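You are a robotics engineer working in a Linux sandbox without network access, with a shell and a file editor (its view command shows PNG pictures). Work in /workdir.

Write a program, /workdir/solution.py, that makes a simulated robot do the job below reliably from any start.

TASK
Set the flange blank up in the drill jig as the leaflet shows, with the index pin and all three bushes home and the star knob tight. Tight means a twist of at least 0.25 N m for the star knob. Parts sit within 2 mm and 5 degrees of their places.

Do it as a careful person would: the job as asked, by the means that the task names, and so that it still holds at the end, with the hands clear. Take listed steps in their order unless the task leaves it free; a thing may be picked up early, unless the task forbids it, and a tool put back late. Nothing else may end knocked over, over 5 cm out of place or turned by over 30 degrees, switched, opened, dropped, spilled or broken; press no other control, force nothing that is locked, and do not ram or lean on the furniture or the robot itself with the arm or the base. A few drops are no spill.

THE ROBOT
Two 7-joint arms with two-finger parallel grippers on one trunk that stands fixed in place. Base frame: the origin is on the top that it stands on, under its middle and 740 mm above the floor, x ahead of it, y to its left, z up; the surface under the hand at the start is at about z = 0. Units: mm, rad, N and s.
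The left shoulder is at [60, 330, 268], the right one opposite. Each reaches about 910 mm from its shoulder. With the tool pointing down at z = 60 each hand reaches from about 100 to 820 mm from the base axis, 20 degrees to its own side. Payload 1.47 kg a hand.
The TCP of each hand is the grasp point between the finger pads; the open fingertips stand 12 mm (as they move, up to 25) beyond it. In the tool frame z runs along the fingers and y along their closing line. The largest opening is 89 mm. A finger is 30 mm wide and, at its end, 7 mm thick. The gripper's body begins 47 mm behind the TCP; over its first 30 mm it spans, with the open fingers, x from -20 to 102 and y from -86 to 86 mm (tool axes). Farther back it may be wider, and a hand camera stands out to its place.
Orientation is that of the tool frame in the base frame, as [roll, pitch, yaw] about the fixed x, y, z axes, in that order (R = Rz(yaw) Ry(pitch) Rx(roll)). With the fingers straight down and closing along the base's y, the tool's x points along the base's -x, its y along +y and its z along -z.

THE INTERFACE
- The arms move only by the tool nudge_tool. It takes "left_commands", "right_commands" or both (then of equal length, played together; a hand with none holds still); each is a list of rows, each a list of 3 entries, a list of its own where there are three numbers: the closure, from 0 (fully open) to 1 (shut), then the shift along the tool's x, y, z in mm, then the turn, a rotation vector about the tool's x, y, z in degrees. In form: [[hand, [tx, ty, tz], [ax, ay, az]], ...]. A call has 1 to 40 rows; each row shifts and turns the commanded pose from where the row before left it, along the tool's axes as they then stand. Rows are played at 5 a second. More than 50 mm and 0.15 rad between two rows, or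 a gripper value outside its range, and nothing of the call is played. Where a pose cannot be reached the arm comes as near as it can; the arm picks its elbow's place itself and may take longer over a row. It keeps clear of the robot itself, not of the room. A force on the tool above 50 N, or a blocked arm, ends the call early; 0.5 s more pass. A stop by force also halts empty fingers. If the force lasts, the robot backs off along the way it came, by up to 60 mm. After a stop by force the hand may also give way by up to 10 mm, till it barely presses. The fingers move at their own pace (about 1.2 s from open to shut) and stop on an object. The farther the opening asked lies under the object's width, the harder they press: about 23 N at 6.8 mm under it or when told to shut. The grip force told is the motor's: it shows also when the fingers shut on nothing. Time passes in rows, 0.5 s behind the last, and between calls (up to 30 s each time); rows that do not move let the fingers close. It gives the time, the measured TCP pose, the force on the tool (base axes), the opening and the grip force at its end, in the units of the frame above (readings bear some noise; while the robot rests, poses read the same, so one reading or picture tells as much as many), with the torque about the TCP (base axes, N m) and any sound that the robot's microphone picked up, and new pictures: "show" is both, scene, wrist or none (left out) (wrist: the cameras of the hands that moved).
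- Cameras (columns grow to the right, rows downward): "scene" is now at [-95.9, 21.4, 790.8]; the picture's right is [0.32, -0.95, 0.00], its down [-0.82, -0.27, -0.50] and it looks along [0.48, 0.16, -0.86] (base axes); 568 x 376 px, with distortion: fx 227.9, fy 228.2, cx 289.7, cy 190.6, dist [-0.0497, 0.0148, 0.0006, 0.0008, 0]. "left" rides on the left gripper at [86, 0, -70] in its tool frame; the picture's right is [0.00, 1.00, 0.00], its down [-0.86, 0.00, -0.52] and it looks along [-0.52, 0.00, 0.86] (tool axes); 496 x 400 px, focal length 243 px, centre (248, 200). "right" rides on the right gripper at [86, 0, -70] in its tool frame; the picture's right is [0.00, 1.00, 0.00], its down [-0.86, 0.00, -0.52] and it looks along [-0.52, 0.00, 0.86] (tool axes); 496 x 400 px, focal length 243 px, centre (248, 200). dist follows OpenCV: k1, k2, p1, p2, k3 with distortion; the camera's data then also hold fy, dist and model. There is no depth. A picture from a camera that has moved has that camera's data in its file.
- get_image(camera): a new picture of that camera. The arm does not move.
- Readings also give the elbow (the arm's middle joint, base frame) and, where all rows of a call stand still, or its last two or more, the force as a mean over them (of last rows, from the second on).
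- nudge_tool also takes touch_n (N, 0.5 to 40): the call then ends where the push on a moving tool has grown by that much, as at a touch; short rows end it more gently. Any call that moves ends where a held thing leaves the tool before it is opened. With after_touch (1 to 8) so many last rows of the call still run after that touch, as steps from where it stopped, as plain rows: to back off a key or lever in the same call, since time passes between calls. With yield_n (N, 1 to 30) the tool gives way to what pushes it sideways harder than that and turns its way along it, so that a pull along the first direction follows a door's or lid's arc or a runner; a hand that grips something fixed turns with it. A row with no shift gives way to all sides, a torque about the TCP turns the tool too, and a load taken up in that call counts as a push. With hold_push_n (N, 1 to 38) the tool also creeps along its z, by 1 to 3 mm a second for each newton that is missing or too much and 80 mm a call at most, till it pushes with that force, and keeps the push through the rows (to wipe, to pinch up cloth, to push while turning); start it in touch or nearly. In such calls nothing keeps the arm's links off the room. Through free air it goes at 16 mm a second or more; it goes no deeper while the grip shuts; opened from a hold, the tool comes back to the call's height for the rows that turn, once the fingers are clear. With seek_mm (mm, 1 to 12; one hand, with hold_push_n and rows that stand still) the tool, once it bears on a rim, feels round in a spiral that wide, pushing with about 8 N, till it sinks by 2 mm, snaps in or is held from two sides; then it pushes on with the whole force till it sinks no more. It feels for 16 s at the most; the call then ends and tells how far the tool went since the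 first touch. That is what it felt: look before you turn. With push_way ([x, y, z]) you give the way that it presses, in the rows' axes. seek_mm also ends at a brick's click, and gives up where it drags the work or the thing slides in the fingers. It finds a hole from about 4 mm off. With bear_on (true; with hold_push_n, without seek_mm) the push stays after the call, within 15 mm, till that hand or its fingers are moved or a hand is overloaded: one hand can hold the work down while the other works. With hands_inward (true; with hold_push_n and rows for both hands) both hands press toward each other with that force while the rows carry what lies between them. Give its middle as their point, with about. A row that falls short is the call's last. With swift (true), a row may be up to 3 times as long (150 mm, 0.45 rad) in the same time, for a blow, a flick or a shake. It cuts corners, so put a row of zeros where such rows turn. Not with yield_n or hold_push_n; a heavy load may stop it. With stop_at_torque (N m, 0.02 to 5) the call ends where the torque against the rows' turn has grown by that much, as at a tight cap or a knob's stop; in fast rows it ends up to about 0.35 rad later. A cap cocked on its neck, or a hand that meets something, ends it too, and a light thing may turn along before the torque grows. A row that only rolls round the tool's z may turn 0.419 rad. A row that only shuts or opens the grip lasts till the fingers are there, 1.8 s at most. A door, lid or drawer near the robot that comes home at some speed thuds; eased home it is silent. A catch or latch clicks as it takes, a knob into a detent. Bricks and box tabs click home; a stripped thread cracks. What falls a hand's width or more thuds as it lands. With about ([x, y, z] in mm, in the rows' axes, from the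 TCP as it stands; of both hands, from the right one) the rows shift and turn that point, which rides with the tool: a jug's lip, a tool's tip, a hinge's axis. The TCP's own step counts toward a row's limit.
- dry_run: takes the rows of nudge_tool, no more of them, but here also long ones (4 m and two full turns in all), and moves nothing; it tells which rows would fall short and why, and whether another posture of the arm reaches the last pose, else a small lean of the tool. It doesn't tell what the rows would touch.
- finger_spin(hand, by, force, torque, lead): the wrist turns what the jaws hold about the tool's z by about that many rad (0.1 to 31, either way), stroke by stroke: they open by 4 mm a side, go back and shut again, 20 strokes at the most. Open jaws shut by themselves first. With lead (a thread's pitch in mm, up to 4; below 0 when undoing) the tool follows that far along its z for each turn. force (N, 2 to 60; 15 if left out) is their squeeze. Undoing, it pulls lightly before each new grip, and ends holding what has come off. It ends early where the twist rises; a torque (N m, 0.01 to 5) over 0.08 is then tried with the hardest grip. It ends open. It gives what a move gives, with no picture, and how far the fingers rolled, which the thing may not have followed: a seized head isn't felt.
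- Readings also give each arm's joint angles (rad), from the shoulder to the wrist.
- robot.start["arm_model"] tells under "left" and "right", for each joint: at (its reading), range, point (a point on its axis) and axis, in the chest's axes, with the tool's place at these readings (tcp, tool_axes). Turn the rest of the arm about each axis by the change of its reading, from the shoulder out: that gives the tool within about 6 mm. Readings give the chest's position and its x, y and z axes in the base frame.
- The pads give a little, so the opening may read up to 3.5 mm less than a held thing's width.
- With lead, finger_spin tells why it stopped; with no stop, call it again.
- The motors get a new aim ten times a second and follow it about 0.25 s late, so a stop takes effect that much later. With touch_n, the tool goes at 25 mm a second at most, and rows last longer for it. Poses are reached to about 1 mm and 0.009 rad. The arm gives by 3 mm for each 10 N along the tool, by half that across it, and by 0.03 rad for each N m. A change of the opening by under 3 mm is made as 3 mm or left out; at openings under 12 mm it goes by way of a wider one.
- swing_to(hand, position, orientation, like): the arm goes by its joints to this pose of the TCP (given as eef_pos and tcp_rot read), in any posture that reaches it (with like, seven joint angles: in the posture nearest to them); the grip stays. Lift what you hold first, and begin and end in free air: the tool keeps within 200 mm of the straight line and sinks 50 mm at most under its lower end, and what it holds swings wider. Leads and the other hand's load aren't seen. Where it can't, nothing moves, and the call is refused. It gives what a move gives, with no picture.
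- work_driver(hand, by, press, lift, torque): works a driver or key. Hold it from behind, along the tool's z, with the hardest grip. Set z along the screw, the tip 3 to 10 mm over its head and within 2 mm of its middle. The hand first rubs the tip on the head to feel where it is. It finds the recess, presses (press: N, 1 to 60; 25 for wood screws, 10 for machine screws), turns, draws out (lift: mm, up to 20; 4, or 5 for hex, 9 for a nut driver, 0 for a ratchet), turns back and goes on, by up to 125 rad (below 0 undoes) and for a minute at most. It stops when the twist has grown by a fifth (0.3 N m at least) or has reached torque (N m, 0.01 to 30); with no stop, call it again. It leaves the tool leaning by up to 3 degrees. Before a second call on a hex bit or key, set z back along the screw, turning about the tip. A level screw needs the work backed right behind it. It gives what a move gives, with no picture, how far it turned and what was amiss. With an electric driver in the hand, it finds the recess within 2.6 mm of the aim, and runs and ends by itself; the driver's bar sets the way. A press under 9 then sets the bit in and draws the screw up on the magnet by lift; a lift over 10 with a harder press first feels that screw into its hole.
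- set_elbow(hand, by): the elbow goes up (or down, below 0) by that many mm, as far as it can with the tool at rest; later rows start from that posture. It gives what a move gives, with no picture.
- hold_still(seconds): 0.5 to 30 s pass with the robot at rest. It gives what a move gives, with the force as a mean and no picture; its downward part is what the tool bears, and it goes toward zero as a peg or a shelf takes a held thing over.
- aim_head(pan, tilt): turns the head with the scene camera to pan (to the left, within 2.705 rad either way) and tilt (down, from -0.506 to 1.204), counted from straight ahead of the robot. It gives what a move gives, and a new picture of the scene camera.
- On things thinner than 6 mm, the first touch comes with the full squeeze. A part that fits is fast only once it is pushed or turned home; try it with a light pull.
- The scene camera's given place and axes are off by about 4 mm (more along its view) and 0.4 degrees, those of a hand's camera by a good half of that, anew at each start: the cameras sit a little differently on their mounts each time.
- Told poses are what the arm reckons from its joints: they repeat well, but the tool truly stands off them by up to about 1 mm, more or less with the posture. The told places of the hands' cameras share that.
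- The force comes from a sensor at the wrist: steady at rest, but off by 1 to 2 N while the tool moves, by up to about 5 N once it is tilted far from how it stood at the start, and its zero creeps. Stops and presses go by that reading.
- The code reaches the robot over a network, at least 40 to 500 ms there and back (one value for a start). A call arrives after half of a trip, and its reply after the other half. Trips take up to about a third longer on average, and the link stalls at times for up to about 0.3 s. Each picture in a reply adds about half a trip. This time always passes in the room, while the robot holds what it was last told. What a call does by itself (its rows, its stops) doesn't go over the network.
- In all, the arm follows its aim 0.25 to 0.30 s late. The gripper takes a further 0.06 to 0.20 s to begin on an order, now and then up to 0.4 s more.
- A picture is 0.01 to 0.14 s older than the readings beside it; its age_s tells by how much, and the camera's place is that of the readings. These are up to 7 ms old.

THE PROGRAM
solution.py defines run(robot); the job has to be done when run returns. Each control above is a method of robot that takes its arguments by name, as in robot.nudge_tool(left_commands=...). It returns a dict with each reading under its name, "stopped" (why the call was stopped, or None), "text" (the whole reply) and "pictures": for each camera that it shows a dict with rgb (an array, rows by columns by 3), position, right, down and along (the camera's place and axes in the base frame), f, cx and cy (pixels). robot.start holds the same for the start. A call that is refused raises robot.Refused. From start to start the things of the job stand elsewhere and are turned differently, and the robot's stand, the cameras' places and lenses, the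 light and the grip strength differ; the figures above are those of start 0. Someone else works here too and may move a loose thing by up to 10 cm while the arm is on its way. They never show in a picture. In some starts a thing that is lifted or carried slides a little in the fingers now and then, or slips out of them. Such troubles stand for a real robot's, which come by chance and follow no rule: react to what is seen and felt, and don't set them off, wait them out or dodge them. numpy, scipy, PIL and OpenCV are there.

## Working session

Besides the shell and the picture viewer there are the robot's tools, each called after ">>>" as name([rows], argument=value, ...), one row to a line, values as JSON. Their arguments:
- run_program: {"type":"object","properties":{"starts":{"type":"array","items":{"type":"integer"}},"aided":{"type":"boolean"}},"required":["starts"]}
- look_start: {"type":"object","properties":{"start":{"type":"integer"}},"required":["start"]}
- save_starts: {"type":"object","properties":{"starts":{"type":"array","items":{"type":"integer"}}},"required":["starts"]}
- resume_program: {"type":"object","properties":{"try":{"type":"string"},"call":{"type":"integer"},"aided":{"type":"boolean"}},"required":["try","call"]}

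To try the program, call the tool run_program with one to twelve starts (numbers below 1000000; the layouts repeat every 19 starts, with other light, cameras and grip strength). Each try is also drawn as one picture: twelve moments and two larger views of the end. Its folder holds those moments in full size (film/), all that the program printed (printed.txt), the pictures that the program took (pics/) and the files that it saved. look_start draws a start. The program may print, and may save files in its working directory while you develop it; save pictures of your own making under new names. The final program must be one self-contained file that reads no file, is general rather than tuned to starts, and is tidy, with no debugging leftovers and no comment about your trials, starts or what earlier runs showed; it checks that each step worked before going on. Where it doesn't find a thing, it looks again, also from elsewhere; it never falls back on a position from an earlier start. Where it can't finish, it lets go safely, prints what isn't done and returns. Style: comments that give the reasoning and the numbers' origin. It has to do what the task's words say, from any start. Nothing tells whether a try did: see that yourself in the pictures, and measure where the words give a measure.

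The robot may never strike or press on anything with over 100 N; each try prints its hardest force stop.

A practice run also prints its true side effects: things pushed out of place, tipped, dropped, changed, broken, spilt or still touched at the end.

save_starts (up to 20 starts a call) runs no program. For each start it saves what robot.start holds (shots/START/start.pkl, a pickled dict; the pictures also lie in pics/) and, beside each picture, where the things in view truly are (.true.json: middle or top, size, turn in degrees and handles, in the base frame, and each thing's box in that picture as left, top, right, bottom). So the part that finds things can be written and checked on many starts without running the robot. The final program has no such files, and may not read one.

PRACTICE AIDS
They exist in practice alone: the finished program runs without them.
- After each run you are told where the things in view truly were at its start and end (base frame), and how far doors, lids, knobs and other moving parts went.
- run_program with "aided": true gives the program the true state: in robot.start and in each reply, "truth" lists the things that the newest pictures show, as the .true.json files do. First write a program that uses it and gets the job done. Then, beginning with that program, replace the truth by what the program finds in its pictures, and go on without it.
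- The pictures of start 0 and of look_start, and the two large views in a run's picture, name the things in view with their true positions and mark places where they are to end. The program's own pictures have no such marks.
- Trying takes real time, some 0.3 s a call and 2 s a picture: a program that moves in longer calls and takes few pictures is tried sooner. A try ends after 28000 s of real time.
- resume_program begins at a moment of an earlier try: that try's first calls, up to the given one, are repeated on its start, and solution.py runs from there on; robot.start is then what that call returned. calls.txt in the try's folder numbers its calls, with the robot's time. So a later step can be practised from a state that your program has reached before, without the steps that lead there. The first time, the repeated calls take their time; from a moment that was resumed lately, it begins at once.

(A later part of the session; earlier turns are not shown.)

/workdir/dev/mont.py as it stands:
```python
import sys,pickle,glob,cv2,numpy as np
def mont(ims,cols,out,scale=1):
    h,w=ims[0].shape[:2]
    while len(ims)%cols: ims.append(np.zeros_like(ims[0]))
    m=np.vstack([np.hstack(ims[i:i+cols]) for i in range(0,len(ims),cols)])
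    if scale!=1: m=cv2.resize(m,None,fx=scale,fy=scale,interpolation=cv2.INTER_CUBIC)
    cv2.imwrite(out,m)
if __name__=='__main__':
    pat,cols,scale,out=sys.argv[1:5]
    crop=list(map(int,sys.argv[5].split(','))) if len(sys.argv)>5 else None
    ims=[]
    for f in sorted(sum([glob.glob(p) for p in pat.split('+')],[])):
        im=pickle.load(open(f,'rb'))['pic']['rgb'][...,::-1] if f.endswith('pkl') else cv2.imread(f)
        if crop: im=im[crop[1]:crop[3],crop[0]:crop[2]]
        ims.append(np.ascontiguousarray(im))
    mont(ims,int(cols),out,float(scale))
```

View /workdir/pics/a.png

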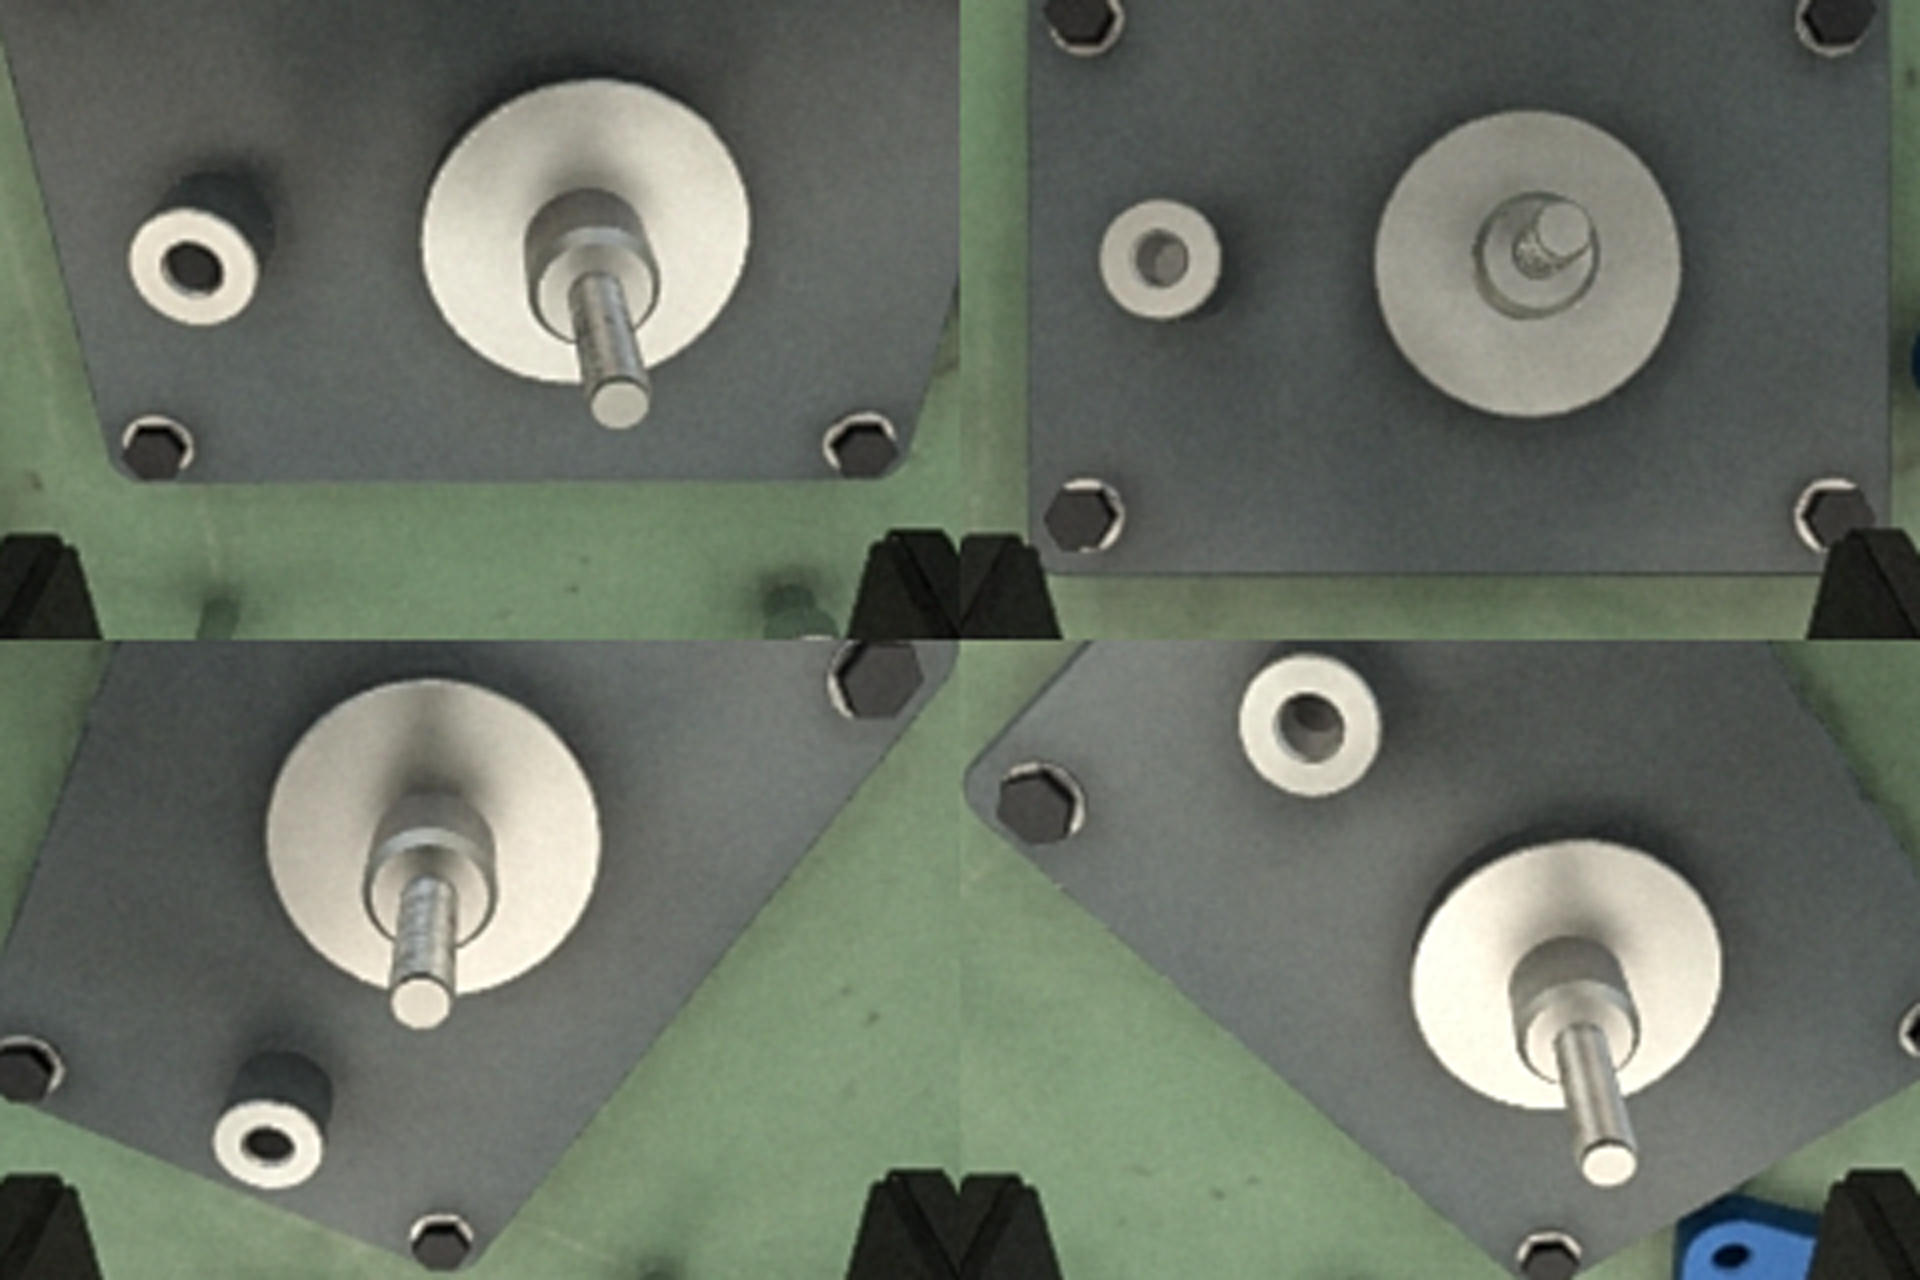

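```bash
cd /workdir; cat > dev/tri.py <<'EOF'
import pickle,glob,numpy as np
def load(f): return pickle.load(open(f,'rb'))['pic']
def ray(p,u,v):
    d=p['along']+(u-p['cx'])/p['f']*p['right']+(v-p['cy'])/p['f']*p['down']; return p['position'],d/np.linalg.norm(d)
def tri(rs):
    A=np.zeros((3,3));b=np.zeros(3)
    for o,d in rs:
        M=np.eye(3)-np.outer(d,d);A+=M;b+=M@o
    x=np.linalg.solve(A,b); return x,[round(np.linalg.norm(np.cross(x-o,d)),2) for o,d in rs]
def plane(p,u,v,z):
    o,d=ray(p,u,v); return o+d*(z-o[2])/d[2]
if __name__=='__main__':
    P=[load(f) for f in sorted(glob.glob('runs/004_start1/shot_00[1234]_jig.pkl'))]
    print({k:v for k,v in P[0].items() if k!='rgb'})
    F=dict(seat=[(586,231),(568,264),(434,197),(607,333)],post=[(194,266),(201,260),(270,505),(351,85)],stud=[(620,403),(603,226),(421,364),(649,524)],spig=[(597,295),(580,253),(430,255),(618,396)],bolt=[(155,452),(121,517),(441,603),(76,166)])
    for k,v in F.items():
        print(k,tri([ray(p,130+a/4,110+b/4) for p,(a,b) in zip(P,v)]))
    for nm,z,pts in [('seat',32,[(415,264),(721,264)]),('post',42,[(140,260),(262,260)]),('base',20,[(68,300),(930,300),(500,575)])]:
        print(nm,[plane(P[1],130+a/4,110+b/4,z).round(1) for a,b in pts])
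EOF
python3 dev/tri.py
```

```text
{'position': array([260.1,  80.1, 197.2]), 'right': array([-4.0e-04,  1.0e+00, -4.9e-03]), 'down': array([0.855 , 0.0028, 0.5186]), 'along': array([ 0.5186, -0.004 , -0.855 ]), 'f': 242.7, 'cx': 248.0, 'cy': 200.0, 'age_s': 0.026}
seat (array([337.98566901, 101.19511657,  19.96814338]), [np.float64(0.63), np.float64(0.53), np.float64(0.57), np.float64(0.27)])
post (array([339.19057718,  27.11860123,  34.32533394]), [np.float64(0.71), np.float64(0.54), np.float64(0.84), np.float64(0.37)])
stud (array([338.53514014, 100.48774904,  80.66274336]), [np.float64(0.65), np.float64(0.29), np.float64(0.57), np.float64(0.12)])
spig (array([338.64678309, 100.67757663,  44.97236774]), [np.float64(0.75), np.float64(0.42), np.float64(0.56), np.float64(0.73)])
bolt (array([392.95338838,   6.50300065,  19.46009601]), [np.float64(0.58), np.float64(0.09), np.float64(0.43), np.float64(0.54)])
seat [array([339.9,  69.5,  32. ]), array([339.5, 130.6,  32. ])]
post [array([340.6,  17.9,  42. ]), array([340.4,  41.1,  42. ])]
base [array([346.9,  -4.8,  20. ]), array([345.6, 178.1,  20. ]), array([404.6,  87.3,  20. ])]
```

```bash
cd /workdir; ls runs/005_start1/*.pkl; python3 - <<'EOF'
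import pickle,glob,cv2,numpy as np,sys
sys.path.insert(0,'dev')
from mont import mont
ims=[]
fs=sorted(glob.glob('runs/005_start1/shot*.pkl'))
for f in [fs[i] for i in (9,0,2,4,5,7)]:
    d=pickle.load(open(f,'rb')); im=d['pic']['rgb'][200:400,100:400,::-1]
    im=(255*(im/255.)**0.55).astype(np.uint8)
    im=cv2.resize(im,None,fx=3,fy=3,interpolation=cv2.INTER_CUBIC)
    w=d['st']['right_grip_width']; tip=12+np.sqrt(55**2-(w/2-9)**2)-42.04
    C=np.array([86,0,-70.]); a=np.array([-0.5174,0,0.8557]); r=np.array([0,1,0.]); dn=np.array([-0.8557,0,-0.5174])
    def pr(P):
        P=np.array(P)-C; return (int(((248+242.7*P@r/(P@a))-100)*3),int(((200+242.7*P@dn/(P@a))-200)*3))
    for s in (1,-1):
        for x in (-15,15):
            for dy in (0,7):
                for dz in (0,-20,-40):
                    cv2.circle(im,pr([x,s*(w/2+dy),tip+dz]),2,(0,0,255) if x>0 else (255,0,0),-1)
    ims.append(im)
mont(ims,2,'pics/a.png')
EOF
```

```text
runs/005_start1/shot_001_g0.2.pkl
runs/005_start1/shot_002_g0.4.pkl
runs/005_start1/shot_003_g0.5.pkl
runs/005_start1/shot_004_g0.6.pkl
runs/005_start1/shot_005_g0.7.pkl
runs/005_start1/shot_006_g0.8.pkl
runs/005_start1/shot_007_g0.9.pkl
runs/005_start1/shot_008_g1.0.pkl
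runs/005_start1/shot_009_g0.6.pkl
runs/005_start1/shot_010_g0.pkl
```

View /workdir/pics/a.png

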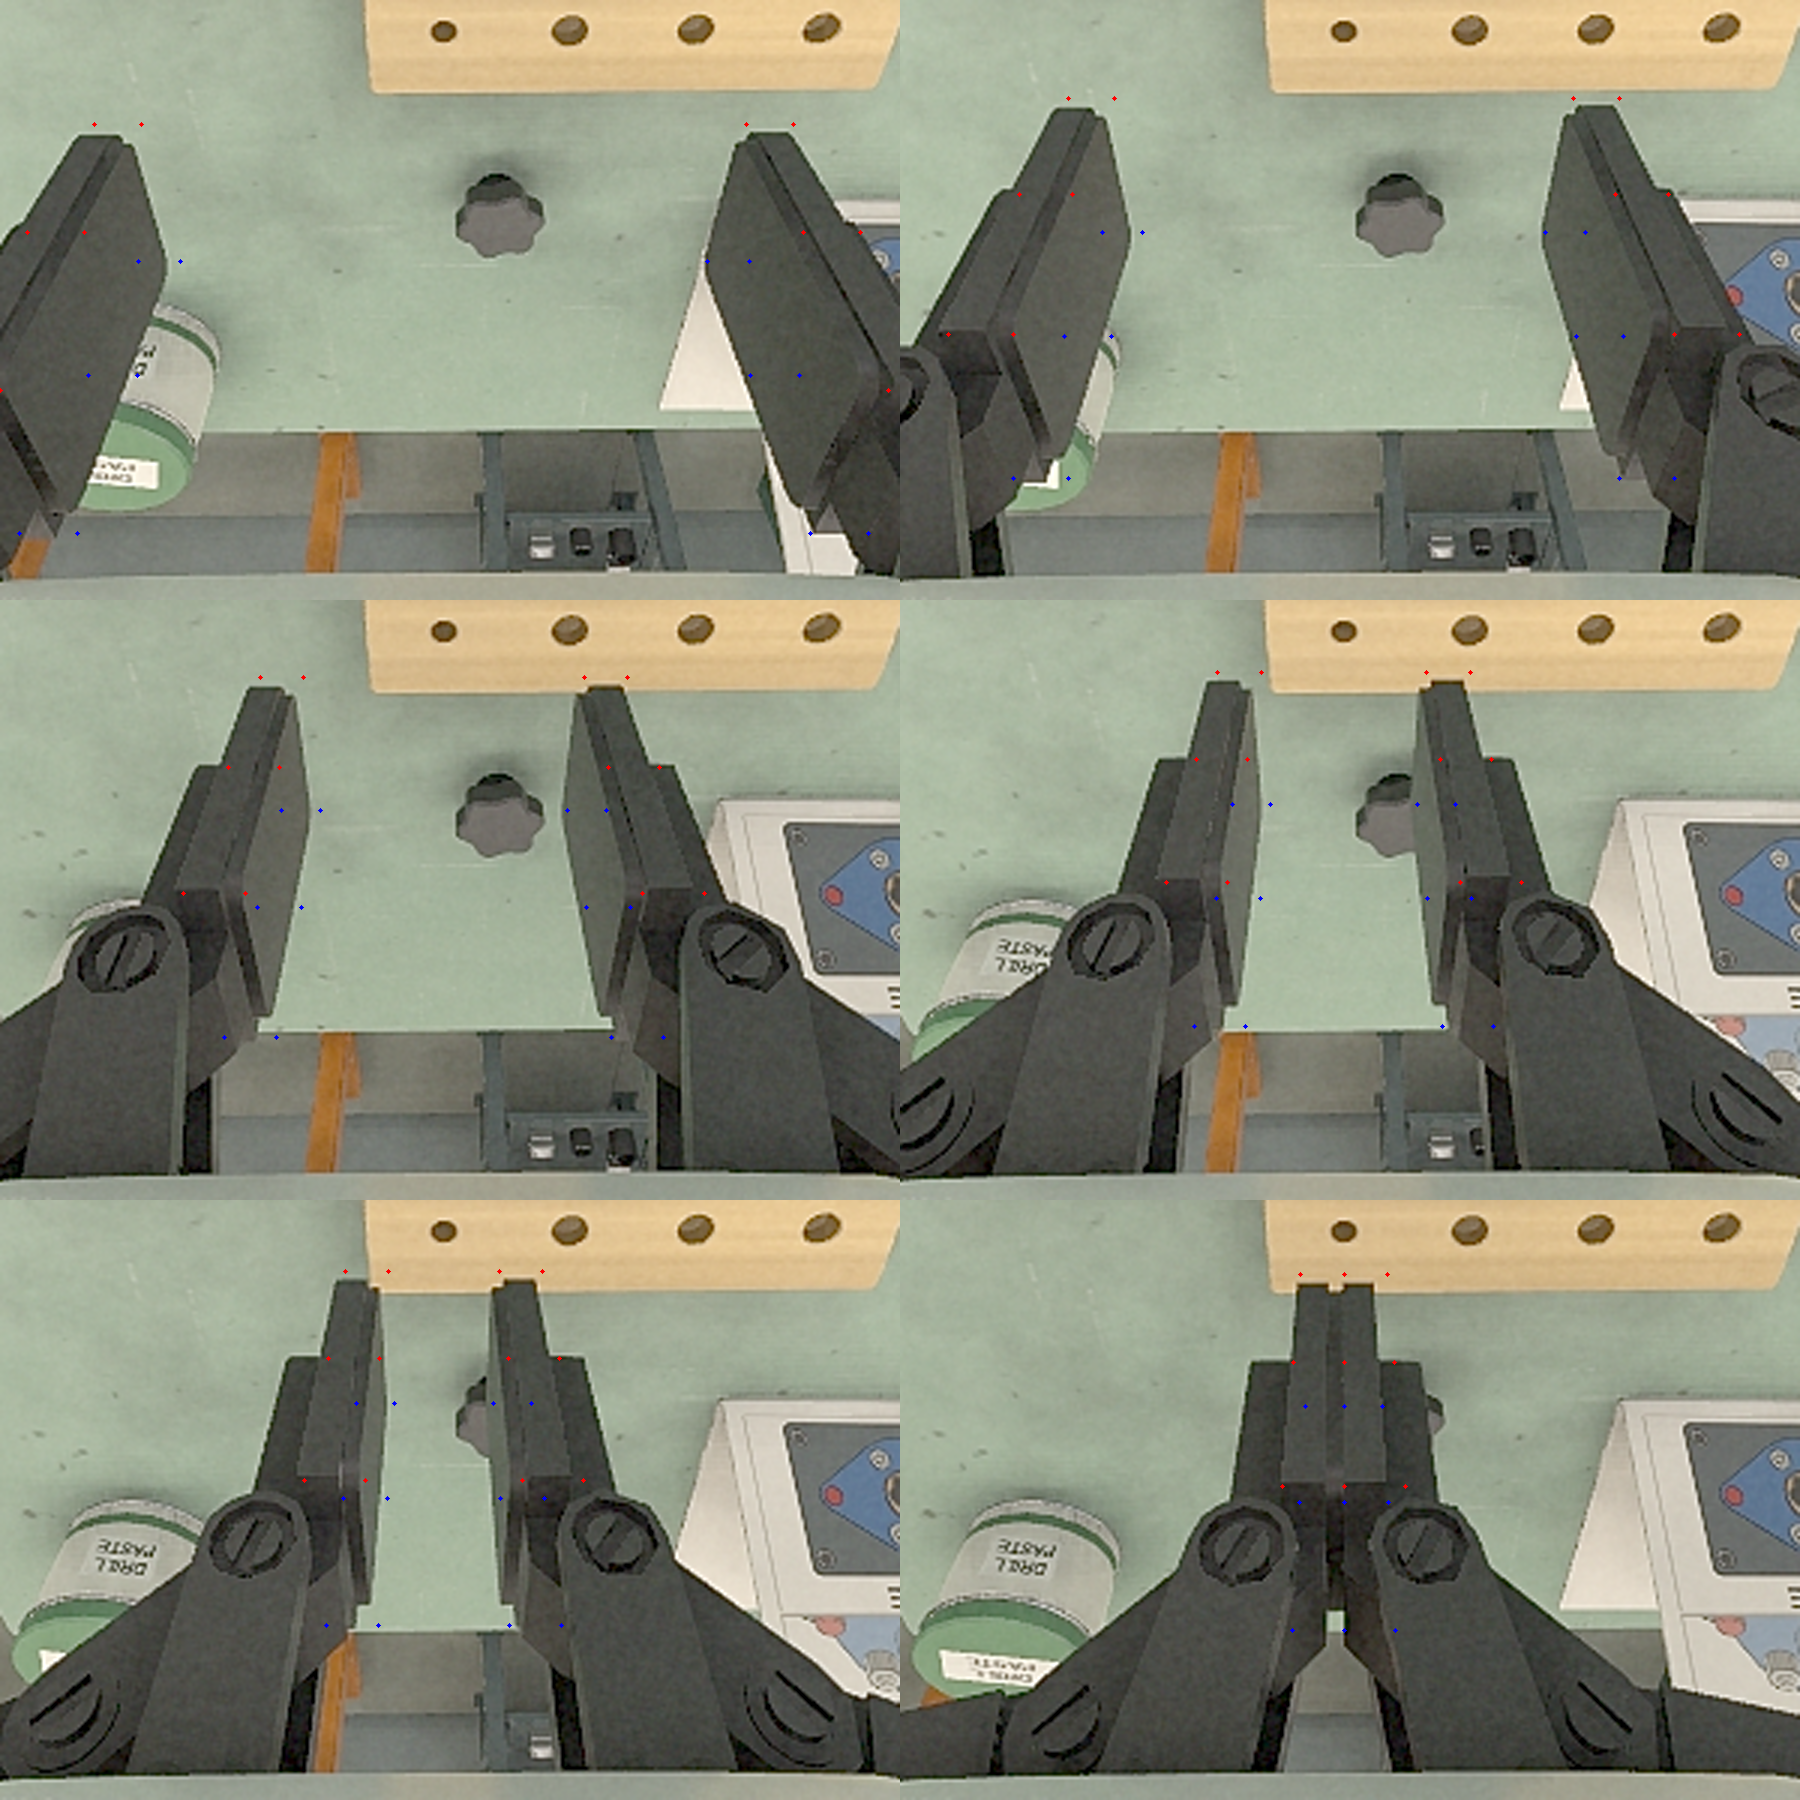

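```bash
cd /workdir; cat > dev/base0.py <<'EOF'
import numpy as np, cv2, math, pickle
from scipy.spatial.transform import Rotation as Rot
def rpy2R(r): return Rot.from_euler('xyz', r).as_matrix()
def R2rpy(R): return Rot.from_matrix(R).as_euler('xyz')
def Rz(a): return Rot.from_rotvec([0,0,a]).as_matrix()
def Ry(a): return Rot.from_rotvec([0,a,0]).as_matrix()
def Rx(a): return Rot.from_rotvec([a,0,0]).as_matrix()
DOWN=np.diag([-1.,1,-1])
def TR(yaw,pitch=0): return Rz(math.radians(yaw))@Ry(-math.radians(pitch))@DOWN
Z3=[0,0,0]
class B:
    def __init__(s,robot):
        s.r=robot; s.st=dict(robot.start); s.n=0
        s.g={h:(0. if s.st[h+'_grasp_force']<5 and s.st[h+'_grip_width']>85 else 1. if s.st[h+'_grasp_force']>5 else 1-s.st[h+'_grip_width']/89) for h in('left','right')}
        s.cmd={h:s.pose(h) for h in('left','right')}
    def up(s,o):
        s.st.update(o); return o
    def pose(s,h): return np.array(s.st[h+'_eef_pos'],float), rpy2R(s.st[h+'_tcp_rot'])
    def rows(s,h,p,R,step=45,ast=0.14,g=None):
        p0,R0=s.cmd[h]
        p=np.array(p,float)
        rv=Rot.from_matrix(R0.T@R).as_rotvec()
        n=max(1,math.ceil(np.linalg.norm(p-p0)/step),math.ceil(np.linalg.norm(rv)/ast))
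        out=[];Rc=R0
        for i in range(n):
            out.append([s.g[h] if g is None else g,(Rc.T@(p-p0)/n).tolist(),np.degrees(rv/n).tolist()])
            Rc=Rc@Rot.from_rotvec(rv/n).as_matrix()
        return out
    def move(s,h,p,R=None,step=45,show=None,**k):
        if R is None: R=s.cmd[h][1]
        rows=s.rows(h,p,R,step)
        if show: k['show']=show
        o=s.up(s.r.nudge_tool(**{h+'_commands':rows},**k))
        q,Q=s.pose(h)
        e=Rot.from_matrix(Q@R.T).as_rotvec()
        print('move',h,np.round(p,1),'err',np.round(q-p,1),np.round(e,4),o['stopped'],o[h+'_force'],o[h+'_grip_width'],'t',o['clock'])
        if o['stopped'] or np.linalg.norm(q-p)>2 or np.linalg.norm(e)>0.02: s.cmd[h]=(q,Q)
        else: s.cmd[h]=(np.array(p,float),R)
        return o
    def grip(s,h,g):
        s.g[h]=g
        o=s.up(s.r.nudge_tool(**{h+'_commands':[[g,[0,0,0],[0,0,0]]]}))
        print('grip',h,g,o[h+'_grip_width'],o[h+'_grasp_force'],o[h+'_force'],o['clock'],o['stopped'])
        return o
    def pic(s,h,name=None):
        o=s.r.get_image(camera=h)
        p=o['pictures'][h]
        s.n+=1
        pickle.dump({'pic':p,'hand':h,'st':{k:v for k,v in s.st.items() if k not in('pictures',)},'truth':o.get('truth')},open(f'shot_{s.n:03d}_{name or h}.pkl','wb'))
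        s.truth=o.get('truth')
        return p
    def look(b,h,target,d,yaw,pitch,name):
        R=TR(yaw,pitch)
        along=R@np.array([-0.517,0,0.856])
        cam=np.array(target,float)-along*d
        p=cam-R@np.array([86,0,-70.])
        q,Q=b.cmd[h]
        if np.linalg.norm((q-p)[:2])>70:
            b.move(h,[q[0],q[1],max(q[2],150)],Q)
            b.move(h,[p[0],p[1],max(p[2],150)],R)
        b.move(h,p,R)
        b.pic(h,name)
EOF
cat dev/base0.py > solution.py; cat >> solution.py <<'EOF'
def run(robot):
    b=B(robot)
    # start 13: plate 457,280  blank 256,339  jig near 390,50
    b.move('right',[330,-400,300],DOWN)
    for y,pi in [(0,0),(0,-31),(-50,0),(0,20),(60,0),(120,0),(180,0),(180,-31),(120,20)]:
        b.look('left',[388,50,35],180,y,pi,'jig')
    b.move('left',[380,150,200],TR(60)); b.move('left',[400,250,200],TR(0))
    for y,pi in [(0,0),(0,-31),(0,25),(80,0),(160,0),(160,25),(90,25)]:
        b.look('left',[457,280,13],150,y,pi,'plate')
    b.move('left',[400,300,150],TR(120))
    b.pic('left','find')
    t=[t['centre'] for t in b.truth if t['name']=='flange blank'][0]
    for y,pi in [(120,0),(180,0),(180,-31),(180,25),(220,15)]:
        t=[t['centre'] for t in b.truth if t['name']=='flange blank'][0]
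        b.look('left',t,150,y,pi,'blank')
    b.move('left',[400,400,200],TR(90)); b.move('left',[350,500,300],TR(0))
    for y,pi in [(0,0),(0,-31),(-40,0),(60,0),(120,0),(180,0),(230,0)]:
        b.look('right',[388,50,35],180,-y,pi,'jigR') if y<=60 and y>=-40 and False else None
    for y,pi in [(0,0),(0,-31),(50,0),(-60,0),(-120,0),(-180,0)]:
        b.look('right',[388,50,35],180,y,pi,'jigR')
    b.move('right',[380,-100,200],TR(-90)); b.move('right',[380,-200,200],TR(0))
    for nm,t in [('bush',[350,-231,12]),('knob',[633,-273,14]),('block',[460,-220,11])]:
        for y,pi in [(0,0),(0,-31),(0,28),(-60,28),(-120,0),(-60,-31)]:
            b.look('right',t,135 if nm!='block' else 180,y,pi,nm)
EOF
```

```text
(no output)
```

>>> run_program(starts=[13], aided=true)

```text
start 13: the program ran to its end; ended at 157 s after 113 calls; force stops 0; side effects: none; picture: runs/007_start13/film.png
truly, at the start (base frame, mm): flange blank middle [256.0, 339.0, 15.0], turned 97.0 degrees; jig plate middle [457.0, 280.0, 13.0], turned 117.0 degrees; drill bush middle [549.0, 129.0, 12.0], turned -56.0 degrees; drill bush middle [254.0, 71.0, 12.0], turned -101.0 degrees; drill bush middle [350.0, -231.0, 12.0], turned 155.0 degrees; index pin middle [174.0, -35.0, 22.0], turned 19.0 degrees; clamp washer middle [197.0, -336.0, 5.0], turned 108.0 degrees; star knob middle [633.0, -273.0, 14.0], turned 22.0 degrees; flange jig leaflet middle [682.0, 25.0, 133.0], turned -91.0 degrees; bush block middle [460.0, -220.0, 11.0], turned -90.0 degrees
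truly, at the end (base frame, mm): flange blank middle [256.0, 339.0, 15.0], turned 97.0 degrees; jig plate middle [457.0, 280.0, 13.0], turned 117.0 degrees; drill bush middle [549.0, 129.0, 12.0], turned -56.0 degrees; drill bush middle [254.0, 71.0, 12.0], turned -101.0 degrees; drill bush middle [350.0, -231.0, 12.0], turned 155.0 degrees; index pin middle [174.0, -35.0, 22.0], turned 19.0 degrees; clamp washer middle [197.0, -336.0, 5.0], turned 108.0 degrees; bush block middle [460.0, -220.0, 11.0], turned -90.0 degrees; sealed tin middle [700.0, -480.0, 35.0], turned -102.0 degrees; flange jig leaflet middle [692.0, 30.0, 133.0], turned -89.0 degrees
0015] None [-0.4, -0.1, -0.5] 88.7 t 106.5
move right [ 346.5 -224.9   59.8] err [ 1.4  0.1 -0.6] [ 0.0044 -0.0042  0.0027] None [-0.6, -0.4, -0.3] 88.7 t 109.1
move right [ 341.9 -245.    57.6] err [ 1.7 -0.2 -0.8] [ 0.0046 -0.002  -0.0012] None [-0.2, -0.2, -0.3] 88.7 t 111.9
move right [ 368.7 -263.4   42.7] err [ 2.2 -0.3 -0.5] [ 0.0032 -0.0017  0.0048] None [-0.6, -0.3, -0.1] 88.7 t 114.7
move right [ 370.9 -263.7  150. ] err [-1.1  0.4  0.6] [-0.0052 -0.003  -0.003 ] None [-0.2, 0.1, 0.0] 88.7 t 116.3
move right [ 649.2 -273.   150. ] err [-0.8 -0.3  0.1] [-0.0016  0.003  -0.0056] None [-0.7, -0.2, -0.4] 88.7 t 118.9
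move right [ 649.2 -273.    59.6] err [-0.8 -0.8 -0.3] [-0.0004  0.002   0.0016] None [-0.7, -0.6, 0.3] 88.7 t 120.3
move right [ 670.4 -273.    44.7] err [-5.  -0.7  3.1] [-0.0016 -0.097  -0.0028] None [-0.5, -0.3, -0.2] 88.7 t 123.0
move right [ 625.9 -273.    61.8] err [0.9 0.5 0.2] [-0.0014 -0.0023 -0.0043] None [-0.6, -0.4, -0.3] 88.7 t 126.2
move right [ 629.5 -266.9   61.8] err [0.6 0.4 0.1] [ 0.0035 -0.0067  0.0006] None [-0.5, 0.0, -0.1] 88.7 t 128.8
move right [ 624.9 -287.    59.6] err [ 0.1  0.6 -0.2] [-0.0001 -0.0041 -0.0002] None [-0.4, 0.0, -0.3] 88.7 t 131.8
move right [ 651.7 -305.4   44.7] err [ 0.  -0.   0.4] [ 0.0045 -0.0079  0.0031] None [-0.5, -0.1, 0.0] 88.7 t 134.6
move right [ 651.7 -305.4  150. ] err [-0.2  0.4  0.7] [-0.0002 -0.0037 -0.0002] None [-0.4, -0.4, -0.6] 88.7 t 136.2
move right [ 452.9 -220.   150. ] err [-0.3  0.3 -0.7] [-0.0056 -0.001   0.0004] None [-0.8, -0.4, 0.2] 88.7 t 138.8
move right [ 452.9 -220.    95.1] err [ 0.3  0.3 -0.6] [-0.0036  0.002  -0.0016] None [-0.5, 0.0, 0.0] 88.7 t 139.9
move right [ 497.3 -220.    86.7] err [ 0.1  0.9 -1. ] [ 0.0014 -0.      0.0028] None [0.0, -0.3, -0.3] 88.7 t 141.7
move right [ 497.3 -220.   150. ] err [ 0.2  0.4 -0.8] [-0.0005 -0.0041  0.0019] None [-0.5, 0.0, -0.5] 88.7 t 143.9
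move right [ 414.3 -220.   150. ] err [-1.  -0.3 -1.4] [-0.0014 -0.0053  0.0028] None [-0.8, 0.0, 0.4] 88.7 t 146.2
move right [ 414.3 -220.    81.9] err [ 0.4  0.1 -0.5] [-0.0014 -0.0013  0.0008] None [-0.4, -0.1, 0.0] 88.7 t 148.2
move right [ 437.1 -180.4   81.9] err [-0.4  1.1 -0.8] [ 0.0013 -0.0049  0.0012] None [-0.7, 0.4, -1.3] 88.7 t 150.8
move right [ 463.5 -213.9   95.1] err [-0.3  0.8 -0.2] [-0.0035 -0.0021 -0.0002] None [-0.9, -0.1, -0.2] 88.7 t 153.7
move right [ 478.6 -252.3   86.7] err [-0.6  0.5 -0.8] [ 0.0015 -0.0027 -0.0022] None [-0.3, -0.3, -0.2] 88.7 t 156.5
```

```bash
cd /workdir; head -60 runs/007_start13/printed.txt | cut -c1-220; python3 dev/mont.py 'runs/007_start13/shot*.pkl' 8 0.5 pics/a.png
```

```text
move right [ 330 -400  300] err [0.4 0.4 0.9] [ 0.0004 -0.     -0.0004] None [-0.4, -0.1, -0.1] 88.7 t 2.7
move left [427.6 176.9 308.1] err [0. 0. 0.] [0. 0. 0.] None [0.2, 0.1, -0.1] 88.7 t 3.6
move left [380.9  50.  150. ] err [-0.2 -0.7 -0.2] [0.0004 0.     0.0006] None [0.2, -0.1, 0.1] 88.7 t 5.5
move left [380.9  50.  119.1] err [-0.  -0.3  0.6] [0.0004 0.     0.0006] None [0.0, -0.1, -0.2] 88.7 t 6.4
move left [425.3  50.  110.7] err [ 0.4 -0.4  0.5] [-0.0039 -0.     -0.0042] None [0.3, 0.4, 0.0] 88.7 t 8.4
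move left [383.5  55.4 119.1] err [0.2 0.3 0.3] [-0.0004  0.0005 -0.0049] None [-0.4, -0.2, -0.1] 88.7 t 11.0
move left [352.6  50.  111.6] err [-0.  -0.4 -0.4] [-0.0034 -0.0029  0.0014] None [-0.4, -0.4, 0.1] 88.7 t 13.4
move left [384.5  43.9 119.1] err [ 0.1 -0.6  0.1] [ 0.0019 -0.0006 -0.0016] None [-0.3, -0.5, 0.1] 88.7 t 16.0
move left [391.5  43.9 119.1] err [ 0.3 -0.9  0.3] [0.0009 0.0024 0.0002] None [-0.2, 0.1, 0.1] 88.7 t 18.8
move left [395.1  50.  119.1] err [ 0.4 -0.1  1. ] [ 0.0016  0.004  -0.    ] None [0.2, 0.2, -0.1] 88.7 t 21.5
move left [350.7  50.  110.7] err [ 0.7 -0.6  0.5] [-0.0014 -0.002   0.0042] None [-0.5, -0.5, 0.0] 88.7 t 23.3
move left [405.7  19.4 111.6] err [ 0.4 -0.5 -0.1] [ 0.0007 -0.0013 -0.0003] None [-0.6, -0.1, 0.2] 88.7 t 26.4
move left [380 150 200] err [ 0.7 -0.5  0. ] [-0.0035 -0.0021 -0.0016] None [0.3, -0.1, -0.1] 88.7 t 29.0
move left [400 250 200] err [ 1.  -0.2  0.1] [-0.0006  0.     -0.0016] None [0.0, -0.2, -0.2] 88.7 t 31.3
move left [400. 250. 200.] err [ 0.8 -0.5 -0.1] [-0.0006 -0.002  -0.0016] None [0.0, -0.3, -0.2] 88.7 t 32.3
move left [465.4 280.  150. ] err [ 1.2 -0.2  0.5] [-0.0006  0.002  -0.0016] None [0.0, -0.6, 0.1] 88.7 t 33.4
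move left [465.4 280.   71.4] err [ 0.9 -1.2  0.1] [-0.0006  0.002  -0.0016] None [-0.1, -0.3, 0.1] 88.7 t 34.5
move left [494.3 280.   58.7] err [ 1.  -0.9  0.2] [ 0.0004 -0.0011  0.0014] None [-0.2, -0.1, -0.1] 88.7 t 36.3
move left [440.  280.   69.5] err [0.8 0.  0.4] [-0.0015  0.0033  0.0029] None [0.2, -0.6, -0.3] 88.7 t 38.9
move left [458.5 288.3  71.4] err [ 1.1 -0.8 -0.1] [-0.0027  0.0021  0.0023] None [0.6, 0.0, -0.3] 88.7 t 42.1
move left [449.1 282.9  71.4] err [ 1.3 -0.4  0. ] [-0.0015  0.0005  0.0031] None [0.2, -0.5, -0.4] 88.7 t 45.1
move left [473.  274.2  69.5] err [ 0.9 -0.2 -0.2] [-0.004   0.0011  0.005 ] None [-0.2, 0.3, 0.1] 88.7 t 46.9
move left [457.  263.   69.5] err [ 0.3  0.  -0.5] [-0.0003  0.0014 -0.0025] None [-0.4, -0.3, -0.3] 88.7 t 49.8
move left [400 300 150] err [ 0.5 -0.9 -0.3] [ 0.0008 -0.0014 -0.0038] None [0.3, 0.0, -0.1] 88.7 t 51.8
move left [400. 300. 150.] err [ 0.8 -0.8 -0.4] [ 0.0025 -0.0004 -0.0038] None [0.1, -0.4, -0.3] 88.7 t 53.0
move left [251.8 346.3 150. ] err [ 1.5  0.3 -0.6] [ 0.002  -0.0076 -0.0038] None [0.1, -0.8, -0.6] 88.7 t 54.6
move left [251.8 346.3  73.4] err [ 0.4 -0.2  9.4] [ 0.0038  0.0015 -0.0038] None [0.0, 0.2, -0.3] 88.7 t 56.4
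move left [247.6 339.   73.4] err [4.6 4.2 6.1] [-0.0026  0.004  -0.59  ] None [0.1, -0.5, 0.0] 88.7 t 58.5
move left [218.7 339.   60.7] err [34.7  4.1 18.7] [ 0.1543  0.5286 -0.5675] None [-0.2, -0.2, -0.2] 88.7 t 59.7
move left [273.  339.   71.5] err [0.2 0.3 0.7] [0.0014 0.0017 0.0033] None [0.0, 0.3, -0.2] 88.7 t 61.9
move left [261.3 343.5  73.6] err [-0.4  0.2  0.2] [-0.0047  0.0002 -0.0062] None [-0.1, -0.2, -0.2] 88.7 t 64.1
move left [400 400 200] err [-0.5  0.7  0.8] [-0.005  -0.0036 -0.0012] None [0.2, -0.3, 0.0] 88.7 t 68.5
move left [350 500 300] err [-0.3  0.5 -0.3] [-0.0016 -0.001  -0.0036] None [0.5, -0.1, -0.3] 88.7 t 71.6
move right [ 330. -400.  300.] err [-0.6 -0.9  0.9] [ 0.0004 -0.002  -0.0004] None [-0.5, -0.1, 0.1] 88.7 t 73.3
move right [380.9  50.  150. ] err [-0.6 -0.3  2.5] [ 0.0004 -0.     -0.0004] None [-0.2, 0.2, -0.2] 88.7 t 77.1
move right [380.9  50.  119.1] err [ 0.2  0.4 -1.4] [ 0.0004 -0.     -0.0004] None [0.1, 0.0, -0.3] 88.7 t 78.8
move right [425.3  50.  110.7] err [ 0.1 -0.1 -2.1] [-0.0022  0.002  -0.0023] None [0.1, -0.7, -0.9] 88.7 t 80.8
move right [383.5  44.6 119.1] err [ 0.2 -0.7  1. ] [-0.0005 -0.0069  0.0069] None [-0.3, 0.1, -0.2] 88.7 t 83.4
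move right [384.5  56.1 119.1] err [-0.5 -0.2  0.6] [-0.0008 -0.0046  0.0016] None [-0.1, -0.1, -0.6] 88.7 t 87.2
move right [391.5  56.1 119.1] err [0.4 0.4 0.9] [ 0.0009 -0.0024 -0.0022] None [-0.5, -0.2, 0.0] 88.7 t 89.8
move right [395.1  50.  119.1] err [ 0.3 -0.2  0.3] [-0.0006 -0.      0.002 ] None [-0.5, -0.1, -0.2] 88.7 t 92.4
move right [ 380 -100  200] err [ 0.1 -0.4 -0.9] [ 0.004  -0.0036  0.0022] None [-0.4, 0.3, -0.1] 88.7 t 95.8
move right [ 380 -200  200] err [ 0.8 -0.4  0. ] [ 0.0036 -0.002   0.0036] None [-0.6, -0.1, 0.0] 88.7 t 99.0
move right [ 366.2 -231.    57.6] err [ 0.9 -0.9 -1.2] [0.0016 0.002  0.0006] None [-1.0, -0.4, -0.6] 88.7 t 100.5
move right [ 387.4 -231.    42.7] err [ 1.3  0.  -0.7] [ 0.0014 -0.005   0.0048] None [-0.2, -0.3, -0.1] 88.7 t 102.5
move right [ 342.9 -231.    59.8] err [ 0.6 -0.6 -0. ] [ 0.0058 -0.0023  0.0015] None [-0.4, -0.1, -0.5] 88.7 t 106.5
move right [ 346.5 -224.9   59.8] err [ 1.4  0.1 -0.6] [ 0.0044 -0.0042  0.0027] None [-0.6, -0.4, -0.3] 88.7 t 109.1
move right [ 341.9 -245.    57.6] err [ 1.7 -0.2 -0.8] [ 0.0046 -0.002  -0.0012] None [-0.2, -0.2, -0.3] 88.7 t 111.9
move right [ 368.7 -263.4   42.7] err [ 2.2 -0.3 -0.5] [ 0.0032 -0.0017  0.0048] None [-0.6, -0.3, -0.1] 88.7 t 114.7
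move right [ 370.9 -263.7  150. ] err [-1.1  0.4  0.6] [-0.0052 -0.003  -0.003 ] None [-0.2, 0.1, 0.0] 88.7 t 116.3
move right [ 649.2 -273.   150. ] err [-0.8 -0.3  0.1] [-0.0016  0.003  -0.0056] None [-0.7, -0.2, -0.4] 88.7 t 118.9
move right [ 649.2 -273.    59.6] err [-0.8 -0.8 -0.3] [-0.0004  0.002   0.0016] None [-0.7, -0.6, 0.3] 88.7 t 120.3
move right [ 670.4 -273.    44.7] err [-5.  -0.7  3.1] [-0.0016 -0.097  -0.0028] None [-0.5, -0.3, -0.2] 88.7 t 123.0
move right [ 625.9 -273.    61.8] err [0.9 0.5 0.2] [-0.0014 -0.0023 -0.0043] None [-0.6, -0.4, -0.3] 88.7 t 126.2
move right [ 629.5 -266.9   61.8] err [0.6 0.4 0.1] [ 0.0035 -0.0067  0.0006] None [-0.5, 0.0, -0.1] 88.7 t 128.8
move right [ 624.9 -287.    59.6] err [ 0.1  0.6 -0.2] [-0.0001 -0.0041 -0.0002] None [-0.4, 0.0, -0.3] 88.7 t 131.8
move right [ 651.7 -305.4   44.7] err [ 0.  -0.   0.4] [ 0.0045 -0.0079  0.0031] None [-0.5, -0.1, 0.0] 88.7 t 134.6
move right [ 651.7 -305.4  150. ] err [-0.2  0.4  0.7] [-0.0002 -0.0037 -0.0002] None [-0.4, -0.4, -0.6] 88.7 t 136.2
move right [ 452.9 -220.   150. ] err [-0.3  0.3 -0.7] [-0.0056 -0.001   0.0004] None [-0.8, -0.4, 0.2] 88.7 t 138.8
move right [ 452.9 -220.    95.1] err [ 0.3  0.3 -0.6] [-0.0036  0.002  -0.0016] None [-0.5, 0.0, 0.0] 88.7 t 139.9
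```

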